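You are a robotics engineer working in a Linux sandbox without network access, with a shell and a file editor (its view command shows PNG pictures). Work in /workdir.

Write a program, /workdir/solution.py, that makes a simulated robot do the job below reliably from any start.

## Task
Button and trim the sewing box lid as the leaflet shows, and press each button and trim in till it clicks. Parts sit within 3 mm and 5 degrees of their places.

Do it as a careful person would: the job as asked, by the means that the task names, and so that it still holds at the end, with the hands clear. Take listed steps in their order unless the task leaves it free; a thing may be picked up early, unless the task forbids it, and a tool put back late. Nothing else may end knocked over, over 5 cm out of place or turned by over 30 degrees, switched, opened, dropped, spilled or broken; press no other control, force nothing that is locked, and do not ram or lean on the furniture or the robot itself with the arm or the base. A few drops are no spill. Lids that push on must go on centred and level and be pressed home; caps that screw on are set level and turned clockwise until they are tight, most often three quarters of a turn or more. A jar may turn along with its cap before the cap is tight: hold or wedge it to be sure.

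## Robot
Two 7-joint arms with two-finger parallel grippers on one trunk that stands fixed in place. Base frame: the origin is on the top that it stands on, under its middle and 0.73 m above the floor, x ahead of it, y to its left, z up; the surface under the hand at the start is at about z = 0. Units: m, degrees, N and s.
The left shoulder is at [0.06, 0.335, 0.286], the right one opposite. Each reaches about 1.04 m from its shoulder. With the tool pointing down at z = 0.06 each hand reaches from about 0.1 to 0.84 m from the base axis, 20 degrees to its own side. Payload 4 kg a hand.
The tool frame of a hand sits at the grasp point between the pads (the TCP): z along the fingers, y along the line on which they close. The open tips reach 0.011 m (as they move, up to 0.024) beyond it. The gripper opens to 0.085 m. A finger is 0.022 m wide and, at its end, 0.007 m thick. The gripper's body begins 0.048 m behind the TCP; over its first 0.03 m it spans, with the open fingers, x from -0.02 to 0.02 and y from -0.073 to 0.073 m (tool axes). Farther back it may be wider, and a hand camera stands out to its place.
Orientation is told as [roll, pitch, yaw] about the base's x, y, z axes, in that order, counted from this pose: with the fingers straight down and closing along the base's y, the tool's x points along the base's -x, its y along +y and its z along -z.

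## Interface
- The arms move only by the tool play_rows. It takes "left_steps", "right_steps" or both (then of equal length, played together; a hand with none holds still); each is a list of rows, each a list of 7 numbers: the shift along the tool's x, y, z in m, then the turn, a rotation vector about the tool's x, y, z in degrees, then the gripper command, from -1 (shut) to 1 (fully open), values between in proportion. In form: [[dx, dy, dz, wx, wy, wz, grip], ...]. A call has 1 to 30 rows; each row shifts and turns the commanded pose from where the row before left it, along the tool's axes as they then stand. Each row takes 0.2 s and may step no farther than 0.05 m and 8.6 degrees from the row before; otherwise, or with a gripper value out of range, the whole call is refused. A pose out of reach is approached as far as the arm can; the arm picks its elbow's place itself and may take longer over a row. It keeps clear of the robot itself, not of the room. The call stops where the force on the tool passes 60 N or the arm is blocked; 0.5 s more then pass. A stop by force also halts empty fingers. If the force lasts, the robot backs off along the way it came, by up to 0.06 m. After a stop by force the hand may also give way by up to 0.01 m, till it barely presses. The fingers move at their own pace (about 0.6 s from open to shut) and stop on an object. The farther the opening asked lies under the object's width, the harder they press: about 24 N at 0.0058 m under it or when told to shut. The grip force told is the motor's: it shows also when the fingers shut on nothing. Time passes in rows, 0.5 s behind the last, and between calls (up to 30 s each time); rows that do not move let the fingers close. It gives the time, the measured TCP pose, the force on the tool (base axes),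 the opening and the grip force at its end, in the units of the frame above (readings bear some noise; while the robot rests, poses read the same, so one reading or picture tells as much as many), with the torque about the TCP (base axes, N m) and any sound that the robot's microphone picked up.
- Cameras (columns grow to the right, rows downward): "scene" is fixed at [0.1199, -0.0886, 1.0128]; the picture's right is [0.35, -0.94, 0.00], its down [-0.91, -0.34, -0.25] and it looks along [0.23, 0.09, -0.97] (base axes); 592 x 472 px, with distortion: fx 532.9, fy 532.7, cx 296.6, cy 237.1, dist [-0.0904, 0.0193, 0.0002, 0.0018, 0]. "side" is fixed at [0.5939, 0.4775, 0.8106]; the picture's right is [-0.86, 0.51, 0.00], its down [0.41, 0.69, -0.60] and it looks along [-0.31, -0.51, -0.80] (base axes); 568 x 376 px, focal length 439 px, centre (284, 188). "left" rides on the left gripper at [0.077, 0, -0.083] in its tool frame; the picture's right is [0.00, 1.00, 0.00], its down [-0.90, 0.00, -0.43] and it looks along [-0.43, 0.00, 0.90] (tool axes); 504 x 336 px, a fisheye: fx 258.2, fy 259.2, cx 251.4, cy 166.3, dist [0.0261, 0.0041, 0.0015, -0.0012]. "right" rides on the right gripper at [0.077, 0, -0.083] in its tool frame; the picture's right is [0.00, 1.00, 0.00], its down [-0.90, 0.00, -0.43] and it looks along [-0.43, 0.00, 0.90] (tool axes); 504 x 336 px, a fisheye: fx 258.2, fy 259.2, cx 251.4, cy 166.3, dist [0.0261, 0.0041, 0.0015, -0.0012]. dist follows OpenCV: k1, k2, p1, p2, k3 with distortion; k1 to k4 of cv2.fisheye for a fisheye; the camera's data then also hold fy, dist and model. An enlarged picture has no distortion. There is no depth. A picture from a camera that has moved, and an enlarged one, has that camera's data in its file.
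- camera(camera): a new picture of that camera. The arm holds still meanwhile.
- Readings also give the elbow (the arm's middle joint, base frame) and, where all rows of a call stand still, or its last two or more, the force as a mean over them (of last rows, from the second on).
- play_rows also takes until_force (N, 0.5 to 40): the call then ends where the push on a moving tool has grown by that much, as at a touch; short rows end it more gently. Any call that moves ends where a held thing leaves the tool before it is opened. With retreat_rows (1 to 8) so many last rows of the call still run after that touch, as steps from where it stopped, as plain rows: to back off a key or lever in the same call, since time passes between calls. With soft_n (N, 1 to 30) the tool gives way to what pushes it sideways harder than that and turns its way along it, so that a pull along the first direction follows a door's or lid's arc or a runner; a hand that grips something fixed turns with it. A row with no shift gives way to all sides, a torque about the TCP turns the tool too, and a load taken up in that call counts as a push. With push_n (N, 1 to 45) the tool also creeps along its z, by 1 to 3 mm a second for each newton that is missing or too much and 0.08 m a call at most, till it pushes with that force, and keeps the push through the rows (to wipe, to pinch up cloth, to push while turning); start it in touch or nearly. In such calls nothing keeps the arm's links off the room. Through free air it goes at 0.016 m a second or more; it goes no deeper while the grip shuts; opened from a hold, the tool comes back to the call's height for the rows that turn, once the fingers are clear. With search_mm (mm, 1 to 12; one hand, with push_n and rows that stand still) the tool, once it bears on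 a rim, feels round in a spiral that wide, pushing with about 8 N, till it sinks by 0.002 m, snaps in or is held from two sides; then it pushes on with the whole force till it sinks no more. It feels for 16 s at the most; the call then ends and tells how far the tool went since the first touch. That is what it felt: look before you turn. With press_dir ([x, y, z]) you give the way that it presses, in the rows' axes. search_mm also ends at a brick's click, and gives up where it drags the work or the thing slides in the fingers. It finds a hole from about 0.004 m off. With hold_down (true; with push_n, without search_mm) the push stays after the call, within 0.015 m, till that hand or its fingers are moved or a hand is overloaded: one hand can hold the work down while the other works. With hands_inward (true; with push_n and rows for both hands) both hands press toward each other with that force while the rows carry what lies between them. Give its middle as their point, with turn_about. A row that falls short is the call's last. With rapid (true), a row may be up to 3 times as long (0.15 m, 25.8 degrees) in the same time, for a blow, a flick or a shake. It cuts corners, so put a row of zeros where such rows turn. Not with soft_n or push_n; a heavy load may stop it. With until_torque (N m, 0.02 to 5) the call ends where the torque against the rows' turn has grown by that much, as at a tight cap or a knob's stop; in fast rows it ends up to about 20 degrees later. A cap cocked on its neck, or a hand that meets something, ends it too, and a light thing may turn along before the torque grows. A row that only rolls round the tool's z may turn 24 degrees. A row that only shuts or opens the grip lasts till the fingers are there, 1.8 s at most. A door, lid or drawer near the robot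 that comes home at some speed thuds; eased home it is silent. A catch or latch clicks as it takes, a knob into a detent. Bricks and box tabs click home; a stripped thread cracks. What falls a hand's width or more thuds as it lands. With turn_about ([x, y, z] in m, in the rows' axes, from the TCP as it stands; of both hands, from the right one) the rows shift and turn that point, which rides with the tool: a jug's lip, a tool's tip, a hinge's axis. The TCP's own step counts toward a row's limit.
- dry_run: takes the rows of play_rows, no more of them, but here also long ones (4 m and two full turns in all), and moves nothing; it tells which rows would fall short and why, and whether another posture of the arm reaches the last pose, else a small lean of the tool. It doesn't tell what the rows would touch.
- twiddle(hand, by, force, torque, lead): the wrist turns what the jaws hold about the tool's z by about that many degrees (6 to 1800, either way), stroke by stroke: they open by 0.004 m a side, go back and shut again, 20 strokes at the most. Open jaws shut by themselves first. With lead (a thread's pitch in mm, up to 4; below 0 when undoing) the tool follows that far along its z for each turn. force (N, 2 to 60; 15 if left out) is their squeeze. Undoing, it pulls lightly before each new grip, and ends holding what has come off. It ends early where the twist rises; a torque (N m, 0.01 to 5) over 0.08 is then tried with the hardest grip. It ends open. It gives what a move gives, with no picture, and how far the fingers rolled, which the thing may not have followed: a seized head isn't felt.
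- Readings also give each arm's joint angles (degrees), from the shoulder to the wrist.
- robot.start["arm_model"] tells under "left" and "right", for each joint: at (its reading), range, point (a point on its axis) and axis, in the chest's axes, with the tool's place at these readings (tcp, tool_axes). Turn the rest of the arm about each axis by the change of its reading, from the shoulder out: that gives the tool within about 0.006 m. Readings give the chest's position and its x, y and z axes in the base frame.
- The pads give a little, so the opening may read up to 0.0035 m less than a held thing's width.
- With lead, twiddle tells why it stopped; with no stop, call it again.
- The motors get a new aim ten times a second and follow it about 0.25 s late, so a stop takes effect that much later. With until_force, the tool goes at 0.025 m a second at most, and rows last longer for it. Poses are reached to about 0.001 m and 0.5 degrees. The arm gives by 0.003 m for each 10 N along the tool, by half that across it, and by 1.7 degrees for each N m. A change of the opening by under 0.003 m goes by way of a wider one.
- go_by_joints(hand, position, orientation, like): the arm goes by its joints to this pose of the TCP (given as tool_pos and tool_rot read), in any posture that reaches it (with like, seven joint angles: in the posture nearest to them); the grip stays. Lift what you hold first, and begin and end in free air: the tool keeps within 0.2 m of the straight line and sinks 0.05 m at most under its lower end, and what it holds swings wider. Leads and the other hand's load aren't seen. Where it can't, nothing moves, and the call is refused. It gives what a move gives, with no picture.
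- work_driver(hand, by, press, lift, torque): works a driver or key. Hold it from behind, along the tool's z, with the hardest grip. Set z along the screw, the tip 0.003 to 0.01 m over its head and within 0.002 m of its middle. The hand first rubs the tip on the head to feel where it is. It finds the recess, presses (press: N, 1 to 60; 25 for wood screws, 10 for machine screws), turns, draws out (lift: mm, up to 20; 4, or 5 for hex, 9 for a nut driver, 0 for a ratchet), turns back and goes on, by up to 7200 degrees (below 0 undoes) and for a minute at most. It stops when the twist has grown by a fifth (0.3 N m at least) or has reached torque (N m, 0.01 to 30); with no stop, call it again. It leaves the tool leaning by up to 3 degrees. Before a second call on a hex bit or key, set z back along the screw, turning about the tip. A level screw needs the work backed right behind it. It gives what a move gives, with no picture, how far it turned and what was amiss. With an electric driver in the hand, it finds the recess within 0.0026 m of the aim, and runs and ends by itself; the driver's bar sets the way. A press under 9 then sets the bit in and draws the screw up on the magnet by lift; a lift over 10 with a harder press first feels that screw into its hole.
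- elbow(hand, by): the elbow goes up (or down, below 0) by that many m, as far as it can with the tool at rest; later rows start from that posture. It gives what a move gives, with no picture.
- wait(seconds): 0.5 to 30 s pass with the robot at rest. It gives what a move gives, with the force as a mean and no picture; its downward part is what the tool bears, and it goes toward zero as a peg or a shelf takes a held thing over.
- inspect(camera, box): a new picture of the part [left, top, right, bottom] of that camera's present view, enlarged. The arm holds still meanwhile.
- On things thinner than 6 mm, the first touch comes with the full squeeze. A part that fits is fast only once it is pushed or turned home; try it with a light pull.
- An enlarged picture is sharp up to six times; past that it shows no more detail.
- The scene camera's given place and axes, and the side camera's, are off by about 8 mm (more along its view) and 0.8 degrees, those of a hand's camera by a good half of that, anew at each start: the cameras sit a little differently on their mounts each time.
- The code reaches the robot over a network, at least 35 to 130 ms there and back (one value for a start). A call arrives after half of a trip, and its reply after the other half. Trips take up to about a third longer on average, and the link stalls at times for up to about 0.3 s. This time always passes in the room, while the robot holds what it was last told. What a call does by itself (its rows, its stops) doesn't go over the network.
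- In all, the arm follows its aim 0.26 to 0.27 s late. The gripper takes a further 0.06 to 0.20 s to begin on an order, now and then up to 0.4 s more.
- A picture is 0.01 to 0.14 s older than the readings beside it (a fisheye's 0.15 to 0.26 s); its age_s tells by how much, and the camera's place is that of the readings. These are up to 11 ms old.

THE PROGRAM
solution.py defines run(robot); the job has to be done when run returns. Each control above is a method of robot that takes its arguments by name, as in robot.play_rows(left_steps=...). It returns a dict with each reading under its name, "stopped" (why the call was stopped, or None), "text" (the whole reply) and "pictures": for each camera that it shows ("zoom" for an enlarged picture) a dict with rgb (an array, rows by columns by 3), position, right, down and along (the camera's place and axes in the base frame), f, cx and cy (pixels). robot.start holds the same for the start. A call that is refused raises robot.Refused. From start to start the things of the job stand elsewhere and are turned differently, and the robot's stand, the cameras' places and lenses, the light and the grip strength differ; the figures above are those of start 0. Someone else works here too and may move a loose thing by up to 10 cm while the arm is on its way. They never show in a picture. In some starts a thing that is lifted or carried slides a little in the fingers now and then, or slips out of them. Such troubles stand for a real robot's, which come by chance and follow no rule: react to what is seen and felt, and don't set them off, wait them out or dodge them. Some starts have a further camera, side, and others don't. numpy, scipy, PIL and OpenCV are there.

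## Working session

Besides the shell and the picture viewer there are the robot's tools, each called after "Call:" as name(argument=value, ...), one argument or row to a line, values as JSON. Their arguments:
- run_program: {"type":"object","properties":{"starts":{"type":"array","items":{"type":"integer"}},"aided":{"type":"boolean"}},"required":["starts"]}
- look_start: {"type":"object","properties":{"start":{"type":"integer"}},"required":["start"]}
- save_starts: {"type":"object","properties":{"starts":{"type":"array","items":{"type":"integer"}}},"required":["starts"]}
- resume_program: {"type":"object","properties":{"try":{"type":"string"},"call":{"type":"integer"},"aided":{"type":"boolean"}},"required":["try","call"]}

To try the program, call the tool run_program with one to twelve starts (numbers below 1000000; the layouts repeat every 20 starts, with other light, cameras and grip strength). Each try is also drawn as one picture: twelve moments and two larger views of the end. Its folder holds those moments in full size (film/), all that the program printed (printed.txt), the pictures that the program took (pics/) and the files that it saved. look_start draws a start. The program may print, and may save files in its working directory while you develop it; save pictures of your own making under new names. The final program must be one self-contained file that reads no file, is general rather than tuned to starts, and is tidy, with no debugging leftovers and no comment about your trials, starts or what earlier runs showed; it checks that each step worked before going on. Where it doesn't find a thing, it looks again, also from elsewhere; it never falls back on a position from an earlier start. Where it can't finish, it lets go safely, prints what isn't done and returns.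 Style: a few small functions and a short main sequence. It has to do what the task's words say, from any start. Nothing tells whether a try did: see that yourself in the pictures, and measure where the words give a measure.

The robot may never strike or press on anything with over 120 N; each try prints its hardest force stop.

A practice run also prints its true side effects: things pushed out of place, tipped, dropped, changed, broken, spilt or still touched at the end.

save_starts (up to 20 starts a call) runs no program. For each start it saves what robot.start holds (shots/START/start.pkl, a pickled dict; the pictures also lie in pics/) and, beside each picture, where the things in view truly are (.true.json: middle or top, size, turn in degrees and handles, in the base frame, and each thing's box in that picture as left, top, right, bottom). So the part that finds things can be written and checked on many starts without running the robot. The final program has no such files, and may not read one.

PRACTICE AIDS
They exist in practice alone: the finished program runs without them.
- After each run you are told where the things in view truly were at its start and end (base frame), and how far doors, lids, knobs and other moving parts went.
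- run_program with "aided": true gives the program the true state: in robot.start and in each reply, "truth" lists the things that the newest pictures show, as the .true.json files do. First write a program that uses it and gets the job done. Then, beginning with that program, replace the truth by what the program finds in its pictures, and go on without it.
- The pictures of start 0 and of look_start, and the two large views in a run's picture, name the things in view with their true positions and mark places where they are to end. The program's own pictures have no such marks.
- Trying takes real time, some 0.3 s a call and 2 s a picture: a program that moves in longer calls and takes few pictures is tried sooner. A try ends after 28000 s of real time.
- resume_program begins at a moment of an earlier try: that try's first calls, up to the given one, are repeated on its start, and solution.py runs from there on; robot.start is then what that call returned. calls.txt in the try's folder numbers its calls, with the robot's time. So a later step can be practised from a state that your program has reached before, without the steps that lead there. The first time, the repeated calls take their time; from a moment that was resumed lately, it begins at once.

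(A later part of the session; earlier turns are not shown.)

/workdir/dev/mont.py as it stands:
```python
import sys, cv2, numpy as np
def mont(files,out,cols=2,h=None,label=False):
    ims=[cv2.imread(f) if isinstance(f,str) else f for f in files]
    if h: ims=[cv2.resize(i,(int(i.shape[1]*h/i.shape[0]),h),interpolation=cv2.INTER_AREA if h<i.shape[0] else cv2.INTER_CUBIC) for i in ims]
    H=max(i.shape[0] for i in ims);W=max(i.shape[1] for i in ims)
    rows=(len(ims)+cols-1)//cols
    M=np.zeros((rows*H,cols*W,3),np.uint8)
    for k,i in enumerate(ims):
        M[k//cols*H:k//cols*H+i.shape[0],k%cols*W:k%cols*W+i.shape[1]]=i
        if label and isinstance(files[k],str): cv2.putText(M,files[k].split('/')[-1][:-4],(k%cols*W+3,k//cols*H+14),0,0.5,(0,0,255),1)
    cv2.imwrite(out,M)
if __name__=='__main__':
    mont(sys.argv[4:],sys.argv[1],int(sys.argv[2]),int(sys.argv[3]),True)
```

Call:
run_program(
  starts=[130,131,132,133,134,135,136,137,138,139],
  aided=false,
)

```text
start 130: the program ran to its end; ended at 1066 s after 564 calls; force stops 0; side effects: none; picture: runs/031_start130/film.png
truly, at the start (base frame, m): tufted sewing box lid middle [0.363, -0.179, 0.019], turned -88.0 degrees; cream covered button middle [0.408, -0.031, 0.01], turned 0.0 degrees; yellow covered button middle [0.226, 0.031, 0.014], turned 145.0 degrees; cream covered button middle [0.223, -0.151, 0.014], turned 65.0 degrees; cream covered button middle [0.488, -0.055, 0.014], turned 0.0 degrees; yellow covered button middle [0.161, 0.063, 0.014], turned 175.0 degrees; cream covered button middle [0.546, 0.094, 0.014], turned -18.0 degrees; yellow covered button middle [0.158, -0.048, 0.014], turned -69.0 degrees; yellow covered button middle [0.153, -0.095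, 0.014], turned 130.0 degrees; long nailhead trim middle [0.356, -0.345, 0.017], turned 0.0 degrees; long nailhead trim middle [0.356, -0.425, 0.017], turned 0.0 degrees; short nailhead trim middle [0.356, -0.385, 0.017], turned -90.0 degrees; short nailhead trim middle [0.265, -0.482, 0.013], turned 111.0 degrees; button block middle [0.399, 0.03, 0.01], turned -89.0 degrees; tufted lid leaflet middle [0.623, -0.202, 0.133], turned -90.0 degrees; red remnant middle [0.506, -0.609, 0.013], its own corners [[0.442, -0.546, 0.001], [0.417, -0.666, 0.003], [0.566, -0.694, 0.001], [0.598, -0.535, 0.009]], 39% lying open
truly, at the end (base frame, m): tufted sewing box lid middle [0.363, -0.178, 0.019], turned -88.0 degrees; cream covered button middle [0.407, -0.247, 0.028], turned -75.0 degrees; yellow covered button middle [0.362, -0.143, 0.028], turned 144.0 degrees; cream covered button middle [0.319, -0.11, 0.028], turned 48.0 degrees; cream covered button middle [0.403, -0.107, 0.028], turned 1.0 degrees; yellow covered button middle [0.405, -0.177, 0.028], turned 92.0 degrees; cream covered button middle [0.323, -0.249, 0.028], turned -18.0 degrees; yellow covered button middle [0.364, -0.213, 0.028], turned -72.0 degrees; yellow covered button middle [0.321, -0.18, 0.028], turned 137.0 degrees; long nailhead trim middle [0.28, -0.181, 0.027], turned 92.0 degrees; long nailhead trim middle [0.446, -0.176, 0.027], turned 92.0 degrees; short nailhead trim middle [0.36, -0.06, 0.027], turned -88.0 degrees; short nailhead trim middle [0.366, -0.296, 0.027], turned 92.0 degrees; brass toe cup middle [0.331, 0.579, 0.009], turned -90.0 degrees; blue remnant middle [0.31, -0.61, 0.013], its own corners [[0.208, -0.528, 0.005], [0.234, -0.69, 0.001], [0.364, -0.7, 0.001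], [0.371, -0.531, 0.001]], 38% lying open; brass toe cup middle [0.331, 0.636, 0.009], turned -90.0 degrees
Looking again: the fingers did not get the cream button.
All buttons and trims are pressed home.

start 131: the program ran to its end; ended at 923 s after 502 calls; force stops 0; side effects: none; picture: runs/031_start131/film.png
truly, at the start (base frame, m): tufted sewing box lid middle [0.356, -0.175, 0.019], turned -90.0 degrees; cream covered button middle [0.131, -0.006, 0.014], turned -60.0 degrees; yellow covered button middle [0.49, -0.002, 0.014], turned 113.0 degrees; cream covered button middle [0.215, -0.039, 0.014], turned 33.0 degrees; cream covered button middle [0.393, 0.174, 0.014], turned -40.0 degrees; yellow covered button middle [0.181, -0.084, 0.014], turned 106.0 degrees; cream covered button middle [0.492, -0.099, 0.014], turned 111.0 degrees; yellow covered button middle [0.578, 0.118, 0.014], turned -135.0 degrees; yellow covered button middle [0.214, -0.201, 0.014], turned 30.0 degrees; long nailhead trim middle [0.351, -0.339, 0.017], turned 4.0 degrees; long nailhead trim middle [0.356, -0.419, 0.017], turned 4.0 degrees; short nailhead trim middle [0.353, -0.379, 0.017], turned -86.0 degrees; short nailhead trim middle [0.358, -0.459, 0.017], turned -86.0 degrees; tufted lid leaflet middle [0.621, -0.166, 0.133], turned -91.0 degrees; red remnant middle [0.506, -0.609, 0.013], its own corners [[0.442, -0.546, 0.001], [0.416, -0.666, 0.003], [0.566, -0.694, 0.001], [0.598, -0.536, 0.009]], 39% lying open; trim rest middle [0.354, -0.399, 0.008], turned -86.0 degrees
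truly, at the end (base frame, m): tufted sewing box lid middle [0.356, -0.175, 0.019], turned -90.0 degrees; cream covered button middle [0.314, -0.245, 0.028], turned -59.0 degrees; yellow covered button middle [0.356, -0.14, 0.028], turned 117.0 degrees; cream covered button middle [0.398, -0.245, 0.028], turned 120.0 degrees; cream covered button middle [0.398, -0.105, 0.028], turned -46.0 degrees; yellow covered button middle [0.314, -0.175, 0.028], turned 106.0 degrees; cream covered button middle [0.314, -0.105, 0.028], turned 104.0 degrees; yellow covered button middle [0.398, -0.175, 0.028], turned -135.0 degrees; yellow covered button middle [0.356, -0.21, 0.028], turned 31.0 degrees; long nailhead trim middle [0.439, -0.175, 0.027], turned 90.0 degrees; long nailhead trim middle [0.273, -0.175, 0.027], turned 90.0 degrees; short nailhead trim middle [0.356, -0.293, 0.027], turned -90.0 degrees; short nailhead trim middle [0.356, -0.057, 0.027], turned -90.0 degrees; brass toe cup middle [0.331, 0.579, 0.009], turned -90.0 degrees; blue remnant middle [0.31, -0.61, 0.013], its own corners [[0.208, -0.528, 0.005], [0.234, -0.691, 0.001], [0.364, -0.701, 0.001], [0.371, -0.531, 0.001]], 38% lying open; brass toe cup middle [0.331, 0.636, 0.009], turned -90.0 degrees
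All buttons and trims are pressed home.

start 132: the program ran to its end; ended at 968 s after 523 calls; force stops 0; side effects: none; picture: runs/031_start132/film.png
truly, at the start (base frame, m): tufted sewing box lid middle [0.356, -0.175, 0.019], turned -90.0 degrees; cream covered button middle [0.099, -0.067, 0.014], turned 84.0 degrees; yellow covered button middle [0.105, 0.052, 0.014], turned 60.0 degrees; cream covered button middle [0.49, -0.062, 0.014], turned -36.0 degrees; cream covered button middle [0.207, -0.005, 0.014], turned 167.0 degrees; yellow covered button middle [0.503, 0.12, 0.014], turned -101.0 degrees; cream covered button middle [0.202, -0.057, 0.014], turned -123.0 degrees; yellow covered button middle [0.529, 0.071, 0.014], turned -25.0 degrees; yellow covered button middle [0.299, -0.031, 0.014], turned 48.0 degrees; long nailhead trim middle [0.324, -0.35, 0.017], turned 2.0 degrees; long nailhead trim middle [0.327, -0.43, 0.017], turned 2.0 degrees; short nailhead trim middle [0.333, -0.39, 0.017], turned -97.0 degrees; short nailhead trim middle [0.238, -0.486, 0.013], turned 105.0 degrees; tufted lid leaflet middle [0.627, -0.217, 0.133], turned -90.0 degrees; trim rest middle [0.326, -0.41, 0.008], turned -88.0 degrees; button block middle [0.356, 0.035, 0.01], turned -90.0 degrees
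truly, at the end (base frame, m): tufted sewing box lid middle [0.356, -0.175, 0.019], turned -90.0 degrees; cream covered button middle [0.314, -0.245, 0.028], turned 89.0 degrees; yellow covered button middle [0.356, -0.14, 0.028], turned -30.0 degrees; cream covered button middle [0.398, -0.105, 0.028], turned -30.0 degrees; cream covered button middle [0.314, -0.105, 0.028], turned -102.0 degrees; yellow covered button middle [0.314, -0.175, 0.028], turned -100.0 degrees; cream covered button middle [0.398, -0.245, 0.028], turned -30.0 degrees; yellow covered button middle [0.356, -0.21, 0.028], turned -22.0 degrees; yellow covered button middle [0.398, -0.175, 0.028], turned -46.0 degrees; long nailhead trim middle [0.273, -0.175, 0.027], turned 90.0 degrees; long nailhead trim middle [0.439, -0.175, 0.027], turned 90.0 degrees; short nailhead trim middle [0.356, -0.293, 0.027], turned -90.0 degrees; short nailhead trim middle [0.356, -0.057, 0.027], turned -90.0 degrees; brass toe cup middle [0.331, 0.579, 0.009], turned -90.0 degrees; blue remnant middle [0.31, -0.61, 0.013], its own corners [[0.208, -0.528, 0.005], [0.234, -0.69, 0.001], [0.364, -0.7, 0.001], [0.371, -0.531, 0.001]], 38% lying open; brass toe cup middle [0.331, 0.636, 0.009], turned -90.0 degrees
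All buttons and trims are pressed home.

start 133: the program ran to its end; ended at 950 s after 503 calls; force stops 0; side effects: none; picture: runs/031_start133/film.png
truly, at the start (base frame, m): tufted sewing box lid middle [0.355, -0.074, 0.019], turned -89.0 degrees; cream covered button middle [0.484, -0.154, 0.014], turned 42.0 degrees; yellow covered button middle [0.124, 0.059, 0.014], turned -72.0 degrees; cream covered button middle [0.138, 0.005, 0.014], turned -150.0 degrees; cream covered button middle [0.491, -0.011, 0.014], turned -103.0 degrees; yellow covered button middle [0.215, -0.059, 0.014], turned -155.0 degrees; cream covered button middle [0.441, 0.223, 0.014], turned -45.0 degrees; yellow covered button middle [0.185, 0.147, 0.014], turned -124.0 degrees; yellow covered button middle [0.386, 0.261, 0.013], turned 29.0 degrees; long nailhead trim middle [0.379, -0.249, 0.017], turned 1.0 degrees; long nailhead trim middle [0.38, -0.329, 0.017], turned 1.0 degrees; short nailhead trim middle [0.38, -0.289, 0.017], turned -89.0 degrees; short nailhead trim middle [0.381, -0.369, 0.017], turned -89.0 degrees; trim rest middle [0.38, -0.309, 0.008], turned -89.0 degrees; tufted lid leaflet middle [0.627, -0.093, 0.133], turned -89.0 degrees; red remnant middle [0.506, -0.509, 0.013], its own corners [[0.442, -0.446, 0.001], [0.417, -0.566, 0.003], [0.566, -0.594, 0.001], [0.598, -0.435, 0.009]], 39% lying open
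truly, at the end (base frame, m): tufted sewing box lid middle [0.355, -0.075, 0.019], turned -89.0 degrees; cream covered button middle [0.312, -0.005, 0.028], turned 42.0 degrees; yellow covered button middle [0.397, -0.074, 0.028], turned -76.0 degrees; cream covered button middle [0.398, -0.144, 0.028], turned -148.0 degrees; cream covered button middle [0.396, -0.004, 0.028], turned -101.0 degrees; yellow covered button middle [0.313, -0.075, 0.028], turned -156.0 degrees; cream covered button middle [0.314, -0.145, 0.028], turned -135.0 degrees; yellow covered button middle [0.355, -0.04, 0.028], turned -124.0 degrees; yellow covered button middle [0.356, -0.11, 0.028], turned 69.0 degrees; long nailhead trim middle [0.438, -0.073, 0.027], turned 91.0 degrees; long nailhead trim middle [0.272, -0.076, 0.027], turned 91.0 degrees; short nailhead trim middle [0.353, 0.043, 0.027], turned -89.0 degrees; short nailhead trim middle [0.357, -0.193, 0.027], turned -89.0 degrees; blue remnant middle [0.31, -0.51, 0.013], its own corners [[0.208, -0.428, 0.005], [0.234, -0.59, 0.001], [0.364, -0.6, 0.001], [0.371, -0.431, 0.001]], 38% lying open; side stretcher middle [0.331, 0.565, 0.012], turned -90.0 degrees; short footstool rail middle [0.406, 0.58, 0.01], turned -90.0 degrees
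All buttons and trims are pressed home.

start 134: the program ran to its end; ended at 940 s after 517 calls; force stops 0; side effects: none; picture: runs/031_start134/film.png
truly, at the start (base frame, m): tufted sewing box lid middle [0.356, -0.075, 0.019], turned -90.0 degrees; cream covered button middle [0.11, -0.06, 0.014], turned 165.0 degrees; yellow covered button middle [0.431, 0.243, 0.014], turned 40.0 degrees; cream covered button middle [0.221, -0.12, 0.014], turned 126.0 degrees; cream covered button middle [0.486, 0.014, 0.014], turned 92.0 degrees; yellow covered button middle [0.495, 0.067, 0.014], turned -18.0 degrees; cream covered button middle [0.187, -0.028, 0.014], turned -32.0 degrees; yellow covered button middle [0.197, 0.198, 0.014], turned 141.0 degrees; yellow covered button middle [0.383, 0.21, 0.014], turned 32.0 degrees; long nailhead trim middle [0.373, -0.242, 0.017], turned -2.0 degrees; long nailhead trim middle [0.371, -0.322, 0.017], turned -2.0 degrees; short nailhead trim middle [0.372, -0.282, 0.017], turned -92.0 degrees; short nailhead trim middle [0.359, -0.415, 0.01], turned 96.0 degrees; tufted lid leaflet middle [0.625, -0.09, 0.133], turned -90.0 degrees; red remnant middle [0.506, -0.509, 0.013], its own corners [[0.442, -0.446, 0.001], [0.417, -0.566, 0.003], [0.566, -0.594, 0.001], [0.598, -0.435, 0.009]], 39% lying open; blue remnant middle [0.31, -0.51, 0.013], its own corners [[0.209, -0.426, 0.004], [0.234, -0.59, 0.001], [0.364, -0.6, 0.001], [0.371, -0.431, 0.001]], 38% lying open
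truly, at the end (base frame, m): tufted sewing box lid middle [0.356, -0.075, 0.019], turned -90.0 degrees; cream covered button middle [0.398, -0.005, 0.028], turned 165.0 degrees; yellow covered button middle [0.398, -0.075, 0.028], turned 46.0 degrees; cream covered button middle [0.398, -0.145, 0.028], turned 128.0 degrees; cream covered button middle [0.314, -0.005, 0.028], turned 89.0 degrees; yellow covered button middle [0.314, -0.075, 0.028], turned -19.0 degrees; cream covered button middle [0.314, -0.145, 0.028], turned -45.0 degrees; yellow covered button middle [0.356, -0.04, 0.028], turned 134.0 degrees; yellow covered button middle [0.356, -0.11, 0.028], turned 33.0 degrees; long nailhead trim middle [0.273, -0.075, 0.027], turned 90.0 degrees; long nailhead trim middle [0.439, -0.075, 0.027], turned 90.0 degrees; short nailhead trim middle [0.356, 0.043, 0.027], turned -90.0 degrees; short nailhead trim middle [0.356, -0.193, 0.027], turned -90.0 degrees; blue remnant middle [0.31, -0.51, 0.013], its own corners [[0.208, -0.426, 0.004], [0.234, -0.59, 0.001], [0.364, -0.6, 0.001], [0.371, -0.431, 0.001]], 38% lying open; side stretcher middle [0.331, 0.565, 0.012], turned -90.0 degrees; short footstool rail middle [0.406, 0.58, 0.01], turned -90.0 degrees
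All buttons and trims are pressed home.

start 135: the program ran to its end; ended at 1125 s after 611 calls; force stops 0; side effects: none; picture: runs/031_start135/film.png
truly, at the start (base frame, m): tufted sewing box lid middle [0.356, -0.075, 0.019], turned -90.0 degrees; cream covered button middle [0.433, 0.25, 0.014], turned 43.0 degrees; yellow covered button middle [0.488, -0.053, 0.014], turned 56.0 degrees; cream covered button middle [0.496, -0.103, 0.014], turned -75.0 degrees; cream covered button middle [0.127, -0.028, 0.014], turned -3.0 degrees; yellow covered button middle [0.62, 0.118, 0.014], turned -162.0 degrees; cream covered button middle [0.507, 0.181, 0.014], turned 46.0 degrees; yellow covered button middle [0.128, 0.108, 0.014], turned 157.0 degrees; yellow covered button middle [0.485, 0.01, 0.014], turned -24.0 degrees; long nailhead trim middle [0.374, -0.252, 0.017], turned 0.0 degrees; long nailhead trim middle [0.374, -0.332, 0.017], turned 0.0 degrees; short nailhead trim middle [0.374, -0.292, 0.017], turned -90.0 degrees; short nailhead trim middle [0.374, -0.372, 0.017], turned -90.0 degrees; red remnant middle [0.506, -0.509, 0.013], its own corners [[0.442, -0.446, 0.001], [0.417, -0.566, 0.003], [0.566, -0.594, 0.001], [0.598, -0.435, 0.009]], 39% lying open; trim rest middle [0.374, -0.312, 0.008], turned -90.0 degrees; blue remnant middle [0.31, -0.51, 0.013], its own corners [[0.208, -0.428, 0.005], [0.234, -0.59, 0.001], [0.364, -0.6, 0.001], [0.371, -0.431, 0.001]], 38% lying open
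truly, at the end (base frame, m): tufted sewing box lid middle [0.356, -0.075, 0.019], turned -90.0 degrees; cream covered button middle [0.398, -0.005, 0.028], turned 41.0 degrees; yellow covered button middle [0.398, -0.075, 0.028], turned 166.0 degrees; cream covered button middle [0.314, -0.005, 0.028], turned -75.0 degrees; cream covered button middle [0.314, -0.145, 0.028], turned -6.0 degrees; yellow covered button middle [0.356, -0.11, 0.028], turned 109.0 degrees; cream covered button middle [0.398, -0.145, 0.028], turned 44.0 degrees; yellow covered button middle [0.356, -0.04, 0.028], turned 152.0 degrees; yellow covered button middle [0.314, -0.075, 0.028], turned -29.0 degrees; long nailhead trim middle [0.273, -0.075, 0.027], turned 90.0 degrees; long nailhead trim middle [0.439, -0.075, 0.027], turned 90.0 degrees; short nailhead trim middle [0.356, 0.043, 0.027], turned -90.0 degrees; short nailhead trim middle [0.356, -0.193, 0.027], turned -90.0 degrees; blue remnant middle [0.31, -0.51, 0.013], its own corners [[0.208, -0.428, 0.005], [0.234, -0.59, 0.001], [0.364, -0.6, 0.001], [0.371, -0.431, 0.001]], 38% lying open; side stretcher middle [0.331, 0.565, 0.012], turned -90.0 degrees; short footstool rail middle [0.406, 0.58, 0.01], turned -90.0 degrees
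Looking again: the yellow button is not where it was.
All buttons and trims are pressed home.

start 136: the program ran to its end; ended at 961 s after 516 calls; force stops 0; side effects: none; picture: runs/031_start136/film.png
truly, at the start (base frame, m): tufted sewing box lid middle [0.35, -0.058, 0.019], turned -91.0 degrees; cream covered button middle [0.505, 0.16, 0.014], turned 137.0 degrees; yellow covered button middle [0.162, 0.156, 0.014], turned 102.0 degrees; cream covered button middle [0.363, 0.202, 0.014], turned -98.0 degrees; cream covered button middle [0.495, 0.09, 0.014], turned -86.0 degrees; yellow covered button middle [0.505, 0.289, 0.014], turned -20.0 degrees; cream covered button middle [0.156, -0.049, 0.014], turned -48.0 degrees; yellow covered button middle [0.209, 0.076, 0.014], turned 102.0 degrees; yellow covered button middle [0.424, 0.216, 0.014], turned -88.0 degrees; long nailhead trim middle [0.376, -0.238, 0.017], turned 7.0 degrees; long nailhead trim middle [0.386, -0.317, 0.017], turned 7.0 degrees; short nailhead trim middle [0.381, -0.277, 0.017], turned -83.0 degrees; short nailhead trim middle [0.419, -0.409, 0.01], turned -99.0 degrees; red remnant middle [0.506, -0.509, 0.013], its own corners [[0.443, -0.448, 0.001], [0.416, -0.566, 0.003], [0.566, -0.594, 0.001], [0.598, -0.436, 0.009]], 39% lying open; button block middle [0.356, 0.135, 0.01], turned -90.0 degrees; tufted lid leaflet middle [0.628, -0.101, 0.133], turned -91.0 degrees
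truly, at the end (base frame, m): tufted sewing box lid middle [0.35, -0.058, 0.019], turned -91.0 degrees; cream covered button middle [0.393, 0.011, 0.028], turned 136.0 degrees; yellow covered button middle [0.308, -0.057, 0.028], turned 104.0 degrees; cream covered button middle [0.309, 0.013, 0.028], turned -103.0 degrees; cream covered button middle [0.39, -0.129, 0.028], turned -93.0 degrees; yellow covered button middle [0.392, -0.059, 0.028], turned -15.0 degrees; cream covered button middle [0.306, -0.127, 0.028], turned -45.0 degrees; yellow covered button middle [0.351, -0.023, 0.028], turned 103.0 degrees; yellow covered button middle [0.349, -0.093, 0.028], turned -87.0 degrees; long nailhead trim middle [0.267, -0.056, 0.027], turned 89.0 degrees; long nailhead trim middle [0.433, -0.06, 0.027], turned 89.0 degrees; short nailhead trim middle [0.352, 0.06, 0.027], turned -92.0 degrees; short nailhead trim middle [0.347, -0.176, 0.027], turned -91.0 degrees; blue remnant middle [0.31, -0.51, 0.013], its own corners [[0.208, -0.428, 0.005], [0.234, -0.591, 0.001], [0.364, -0.601, 0.001], [0.371, -0.431, 0.001]], 38% lying open; side stretcher middle [0.331, 0.565, 0.012], turned -90.0 degrees; short footstool rail middle [0.406, 0.58, 0.01], turned -90.0 degrees
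All buttons and trims are pressed home.

start 137: the program ran to its end; ended at 940 s after 491 calls; force stops 0; side effects: none; picture: runs/031_start137/film.png
truly, at the start (base frame, m): tufted sewing box lid middle [0.357, -0.071, 0.019], turned -86.0 degrees; cream covered button middle [0.461, 0.257, 0.014], turned 106.0 degrees; yellow covered button middle [0.49, 0.045, 0.014], turned 2.0 degrees; cream covered button middle [0.273, 0.204, 0.014], turned 29.0 degrees; cream covered button middle [0.49, -0.005, 0.014], turned 4.0 degrees; yellow covered button middle [0.2, -0.141, 0.014], turned 24.0 degrees; cream covered button middle [0.104, 0.008, 0.014], turned -53.0 degrees; yellow covered button middle [0.177, 0.178, 0.014], turned 116.0 degrees; yellow covered button middle [0.507, 0.187, 0.014], turned -26.0 degrees; long nailhead trim middle [0.375, -0.241, 0.017], turned -3.0 degrees; long nailhead trim middle [0.371, -0.32, 0.017], turned -3.0 degrees; short nailhead trim middle [0.373, -0.28, 0.017], turned -93.0 degrees; short nailhead trim middle [0.37, -0.36, 0.017], turned -93.0 degrees; tufted lid leaflet middle [0.616, -0.103, 0.133], turned -91.0 degrees; red remnant middle [0.506, -0.509, 0.013], its own corners [[0.442, -0.446, 0.001], [0.417, -0.566, 0.003], [0.566, -0.594, 0.001], [0.598, -0.435, 0.009]], 39% lying open; trim rest middle [0.372, -0.3, 0.008], turned -93.0 degrees
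truly, at the end (base frame, m): tufted sewing box lid middle [0.357, -0.071, 0.019], turned -86.0 degrees; cream covered button middle [0.404, -0.138, 0.028], turned 19.0 degrees; yellow covered button middle [0.359, -0.106, 0.028], turned 6.0 degrees; cream covered button middle [0.394, 0.002, 0.028], turned 33.0 degrees; cream covered button middle [0.32, -0.144, 0.028], turned 22.0 degrees; yellow covered button middle [0.315, -0.074, 0.028], turned 38.0 degrees; cream covered button middle [0.311, -0.004, 0.028], turned -47.0 degrees; yellow covered button middle [0.355, -0.036, 0.028], turned 125.0 degrees; yellow covered button middle [0.399, -0.068, 0.028], turned -27.0 degrees; long nailhead trim middle [0.274, -0.076, 0.027], turned -86.0 degrees; long nailhead trim middle [0.44, -0.066, 0.027], turned 94.0 degrees; short nailhead trim middle [0.349, 0.047, 0.027], turned -86.0 degrees; short nailhead trim middle [0.365, -0.189, 0.027], turned -86.0 degrees; blue remnant middle [0.31, -0.51, 0.013], its own corners [[0.208, -0.428, 0.005], [0.234, -0.59, 0.001], [0.364, -0.6, 0.001], [0.371, -0.431, 0.001]], 38% lying open; side stretcher middle [0.331, 0.565, 0.012], turned -90.0 degrees; short footstool rail middle [0.406, 0.58, 0.01], turned -90.0 degrees
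All buttons and trims are pressed home.

start 138: the program ran to its end; ended at 909 s after 490 calls; force stops 0; side effects: none; picture: runs/031_start138/film.png
truly, at the start (base frame, m): tufted sewing box lid middle [0.354, -0.175, 0.019], turned -92.0 degrees; cream covered button middle [0.155, -0.114, 0.014], turned 173.0 degrees; yellow covered button middle [0.517, 0.108, 0.014], turned 103.0 degrees; cream covered button middle [0.4, 0.106, 0.014], turned 174.0 degrees; cream covered button middle [0.48, -0.161, 0.014], turned 3.0 degrees; yellow covered button middle [0.364, 0.161, 0.014], turned 70.0 degrees; cream covered button middle [0.486, -0.115, 0.014], turned -46.0 degrees; yellow covered button middle [0.343, 0.097, 0.014], turned 178.0 degrees; yellow covered button middle [0.202, 0.005, 0.014], turned -15.0 degrees; long nailhead trim middle [0.356, -0.345, 0.017], turned 0.0 degrees; long nailhead trim middle [0.356, -0.425, 0.017], turned 0.0 degrees; short nailhead trim middle [0.356, -0.385, 0.017], turned -90.0 degrees; short nailhead trim middle [0.356, -0.465, 0.017], turned -90.0 degrees; tufted lid leaflet middle [0.621, -0.206, 0.133], turned -92.0 degrees; trim rest middle [0.356, -0.405, 0.008], turned -90.0 degrees; blue remnant middle [0.31, -0.61, 0.013], its own corners [[0.208, -0.528, 0.005], [0.234, -0.69, 0.001], [0.364, -0.7, 0.001], [0.371, -0.531, 0.001]], 38% lying open
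truly, at the end (base frame, m): tufted sewing box lid middle [0.355, -0.175, 0.019], turned -92.0 degrees; cream covered button middle [0.395, -0.246, 0.028], turned 174.0 degrees; yellow covered button middle [0.354, -0.21, 0.028], turned 101.0 degrees; cream covered button middle [0.311, -0.244, 0.028], turned 177.0 degrees; cream covered button middle [0.315, -0.104, 0.028], turned 1.0 degrees; yellow covered button middle [0.397, -0.176, 0.028], turned 74.0 degrees; cream covered button middle [0.399, -0.106, 0.028], turned -45.0 degrees; yellow covered button middle [0.313, -0.174, 0.028], turned 175.0 degrees; yellow covered button middle [0.356, -0.14, 0.028], turned -18.0 degrees; long nailhead trim middle [0.272, -0.172, 0.027], turned 88.0 degrees; long nailhead trim middle [0.438, -0.177, 0.027], turned 88.0 degrees; short nailhead trim middle [0.351, -0.293, 0.027], turned -91.0 degrees; short nailhead trim middle [0.358, -0.057, 0.027], turned -92.0 degrees; brass toe cup middle [0.331, 0.579, 0.009], turned -90.0 degrees; blue remnant middle [0.31, -0.61, 0.013], its own corners [[0.208, -0.528, 0.005], [0.234, -0.69, 0.001], [0.364, -0.7, 0.001], [0.371, -0.531, 0.001]], 38% lying open; side stretcher middle [0.331, 0.465, 0.012], turned -90.0 degrees
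All buttons and trims are pressed home.

start 139: the program ran to its end; ended at 902 s after 485 calls; force stops 0; side effects: none; picture: runs/031_start139/film.png
truly, at the start (base frame, m): tufted sewing box lid middle [0.356, -0.175, 0.019], turned -90.0 degrees; cream covered button middle [0.47, 0.172, 0.014], turned 144.0 degrees; yellow covered button middle [0.21, -0.11, 0.014], turned -52.0 degrees; cream covered button middle [0.16, 0.034, 0.008], turned 121.0 degrees; cream covered button middle [0.435, 0.119, 0.014], turned -20.0 degrees; yellow covered button middle [0.204, -0.183, 0.014], turned 8.0 degrees; cream covered button middle [0.479, -0.166, 0.014], turned -56.0 degrees; yellow covered button middle [0.102, -0.056, 0.014], turned -152.0 degrees; yellow covered button middle [0.48, -0.025, 0.014], turned 121.0 degrees; long nailhead trim middle [0.334, -0.343, 0.017], turned 5.0 degrees; long nailhead trim middle [0.341, -0.423, 0.017], turned 5.0 degrees; short nailhead trim middle [0.337, -0.383, 0.017], turned -85.0 degrees; short nailhead trim middle [0.344, -0.463, 0.017], turned -85.0 degrees; tufted lid leaflet middle [0.617, -0.192, 0.133], turned -92.0 degrees; blue remnant middle [0.31, -0.61, 0.013], its own corners [[0.208, -0.528, 0.005], [0.234, -0.691, 0.001], [0.364, -0.701, 0.001], [0.371, -0.531, 0.001]], 38% lying open; red remnant middle [0.506, -0.609, 0.013], its own corners [[0.442, -0.546, 0.001], [0.416, -0.666, 0.003], [0.566, -0.694, 0.001], [0.598, -0.536, 0.009]], 39% lying open
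truly, at the end (base frame, m): tufted sewing box lid middle [0.356, -0.175, 0.019], turned -90.0 degrees; cream covered button middle [0.398, -0.245, 0.028], turned 141.0 degrees; yellow covered button middle [0.314, -0.175, 0.028], turned -56.0 degrees; cream covered button middle [0.398, -0.105, 0.028], turned 74.0 degrees; cream covered button middle [0.314, -0.245, 0.028], turned -13.0 degrees; yellow covered button middle [0.356, -0.21, 0.028], turned 13.0 degrees; cream covered button middle [0.314, -0.105, 0.028], turned -53.0 degrees; yellow covered button middle [0.356, -0.14, 0.028], turned -60.0 degrees; yellow covered button middle [0.398, -0.175, 0.028], turned 120.0 degrees; long nailhead trim middle [0.273, -0.175, 0.027], turned 90.0 degrees; long nailhead trim middle [0.439, -0.175, 0.027], turned 90.0 degrees; short nailhead trim middle [0.356, -0.057, 0.027], turned -90.0 degrees; short nailhead trim middle [0.356, -0.293, 0.027], turned 90.0 degrees; brass toe cup middle [0.331, 0.579, 0.009], turned -90.0 degrees; blue remnant middle [0.31, -0.61, 0.013], its own corners [[0.208, -0.528, 0.005], [0.234, -0.691, 0.001], [0.364, -0.701, 0.001], [0.371, -0.531, 0.001]], 38% lying open; brass toe cup middle [0.331, 0.636, 0.009], turned -90.0 degrees
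All buttons and trims are pressed home.
```

```bash
cd /workdir; md5sum solution.py dev/final_030.py; ls runs/031_start130 runs/031_start130/film; head -c 600 runs/031_start130/calls.txt; echo; for d in runs/030_* runs/031_*; do echo -n "$(basename $d | cut -c10-) snaps $(grep -o snap $d/calls.txt | wc -l) pops $(grep -o -w pop $d/calls.txt | wc -l) thuds $(grep -o thud $d/calls.txt | wc -l); "; done; echo; grep -n -i "open(\|pickle\|truth\|start [0-9]\|TODO\|debug" solution.py; awk 'length>120' solution.py | wc -l; grep -n "#" solution.py | grep -v "# -----" | cut -c1-140
```

```text
405818fe26313a179c8104268cf1df9d  solution.py
405818fe26313a179c8104268cf1df9d  dev/final_030.py
runs/031_start130:
calls.txt
film
film.png
pics
printed.txt
solution.py

runs/031_start130/film:
00_0s.png
01_34s.png
02_82s.png
03_125s.png
04_179s.png
05_253s.png
06_318s.png
07_451s.png
08_629s.png
09_777s.png
10_910s.png
11_1066s.png
1 1.1 s wait
2 1.2 s camera
3 2.3 s wait
4 2.4 s camera
5 2.6 s camera
6 5.2 s play_rows
7 9.7 s go_by_joints
8 14.6 s go_by_joints
9 14.7 s inspect
10 18.6 s go_by_joints
11 19.7 s wait
12 19.8 s inspect
13 28.3 s go_by_joints
14 29.4 s wait
15 29.5 s inspect
16 33.8 s go_by_joints
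17 34.9 s wait
18 35.0 s inspect
19 41.5 s go_by_joints
20 42.6 s wait
21 42.7 s inspect
22 44.5 s go_by_joints
23 45.6 s wait
24 45.7 s inspect
25 49.9 s go_by_joints
26 54.6 s go_by_joints
27 55.7 s wait
28 55.8 s inspect
29 58.0 s go_by_joints
30 59.1 s wait
31 59.2 s inspect
32 65.0 s go_by_joints
33 66.1 s wai
120 snaps 0 pops 0 thuds 0; 121 snaps 0 pops 0 thuds 0; 122 snaps 0 pops 0 thuds 0; 123 snaps 0 pops 0 thuds 0; 124 snaps 0 pops 0 thuds 0; 125 snaps 0 pops 0 thuds 0; 126 snaps 0 pops 0 thuds 0; 127 snaps 0 pops 0 thuds 0; 128 snaps 0 pops 0 thuds 0; 129 snaps 0 pops 0 thuds 0; 130 snaps 0 pops 0 thuds 0; 131 snaps 0 pops 0 thuds 0; 132 snaps 0 pops 0 thuds 0; 133 snaps 0 pops 0 thuds 0; 134 snaps 0 pops 0 thuds 0; 135 snaps 0 pops 0 thuds 0; 136 snaps 0 pops 0 thuds 0; 137 snaps 0 pops 0 thuds 0; 138 snaps 0 pops 0 thuds 0; 139 snaps 0 pops 0 thuds 0; 
0
150:DIMPLE = 8 * MM  # how far the pad keeps from a seated button
272:        usual = np.median(self.casts, 0)  # a picture with little grey in it misjudges its colour cast
416:    if kind is CREAM:  # a little lighter and warmer than the grey round it, or with no grey round it
550:TIP = 24 * MM  # how far the fingertips reach beyond the TCP
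551:CRUISE = 0.33  # a height at which the hand clears the leaflets
581:        self.kind, self.hold = None, None  # what it holds, and that part's pose in the tool frame
582:        self.clicks = 0  # parts heard snapping home during its moves, less those heard popping out
766:WORKPLACE = 0.62  # what lies farther from the lid belongs to other jobs
776:        self.false_leads = []  # places where a closer look showed no part
777:        self.misses = []  # pairs of a part's pose and a pose that was aimed at in vain
996:MAX_LEAN = 22  # the most that a part may lean in the fingers when it is put in
997:LYING = 58  # the lean of a button that lies on its rim and the tip of its pin
1242:            cost += 2 * kind.is_button * abs(take[:, 1] @ give[:, 1])  # crossed jaws set a button straight
1278:    short = 7 * MM if arm.kind.is_button else -6 * MM  # the fingers stay out of the pad's dimples
```

```bash
cd /workdir && python3 dev/mont.py dev/a.png 5 260 runs/031_start13*/film/11_*.png
```

```text
(no output)
```

View /workdir/dev/a.png

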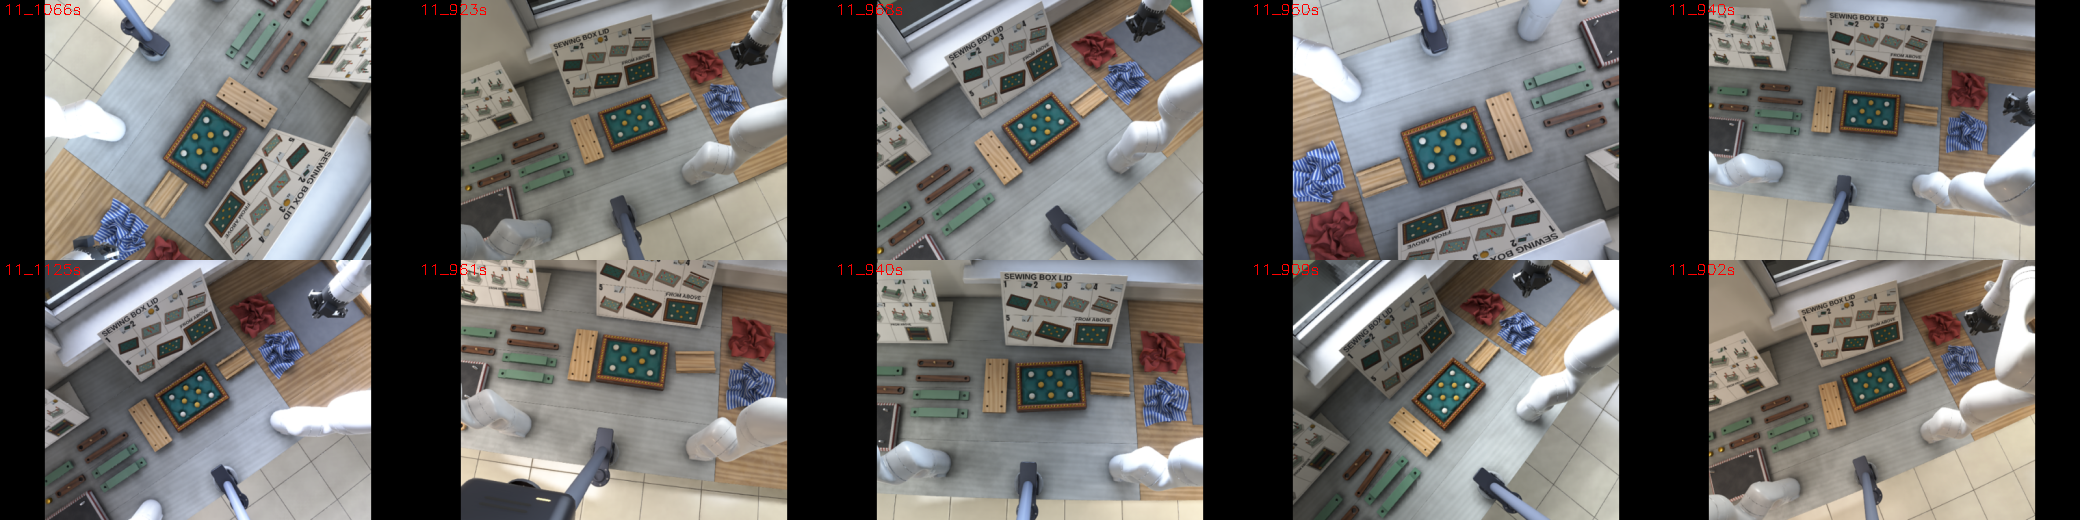

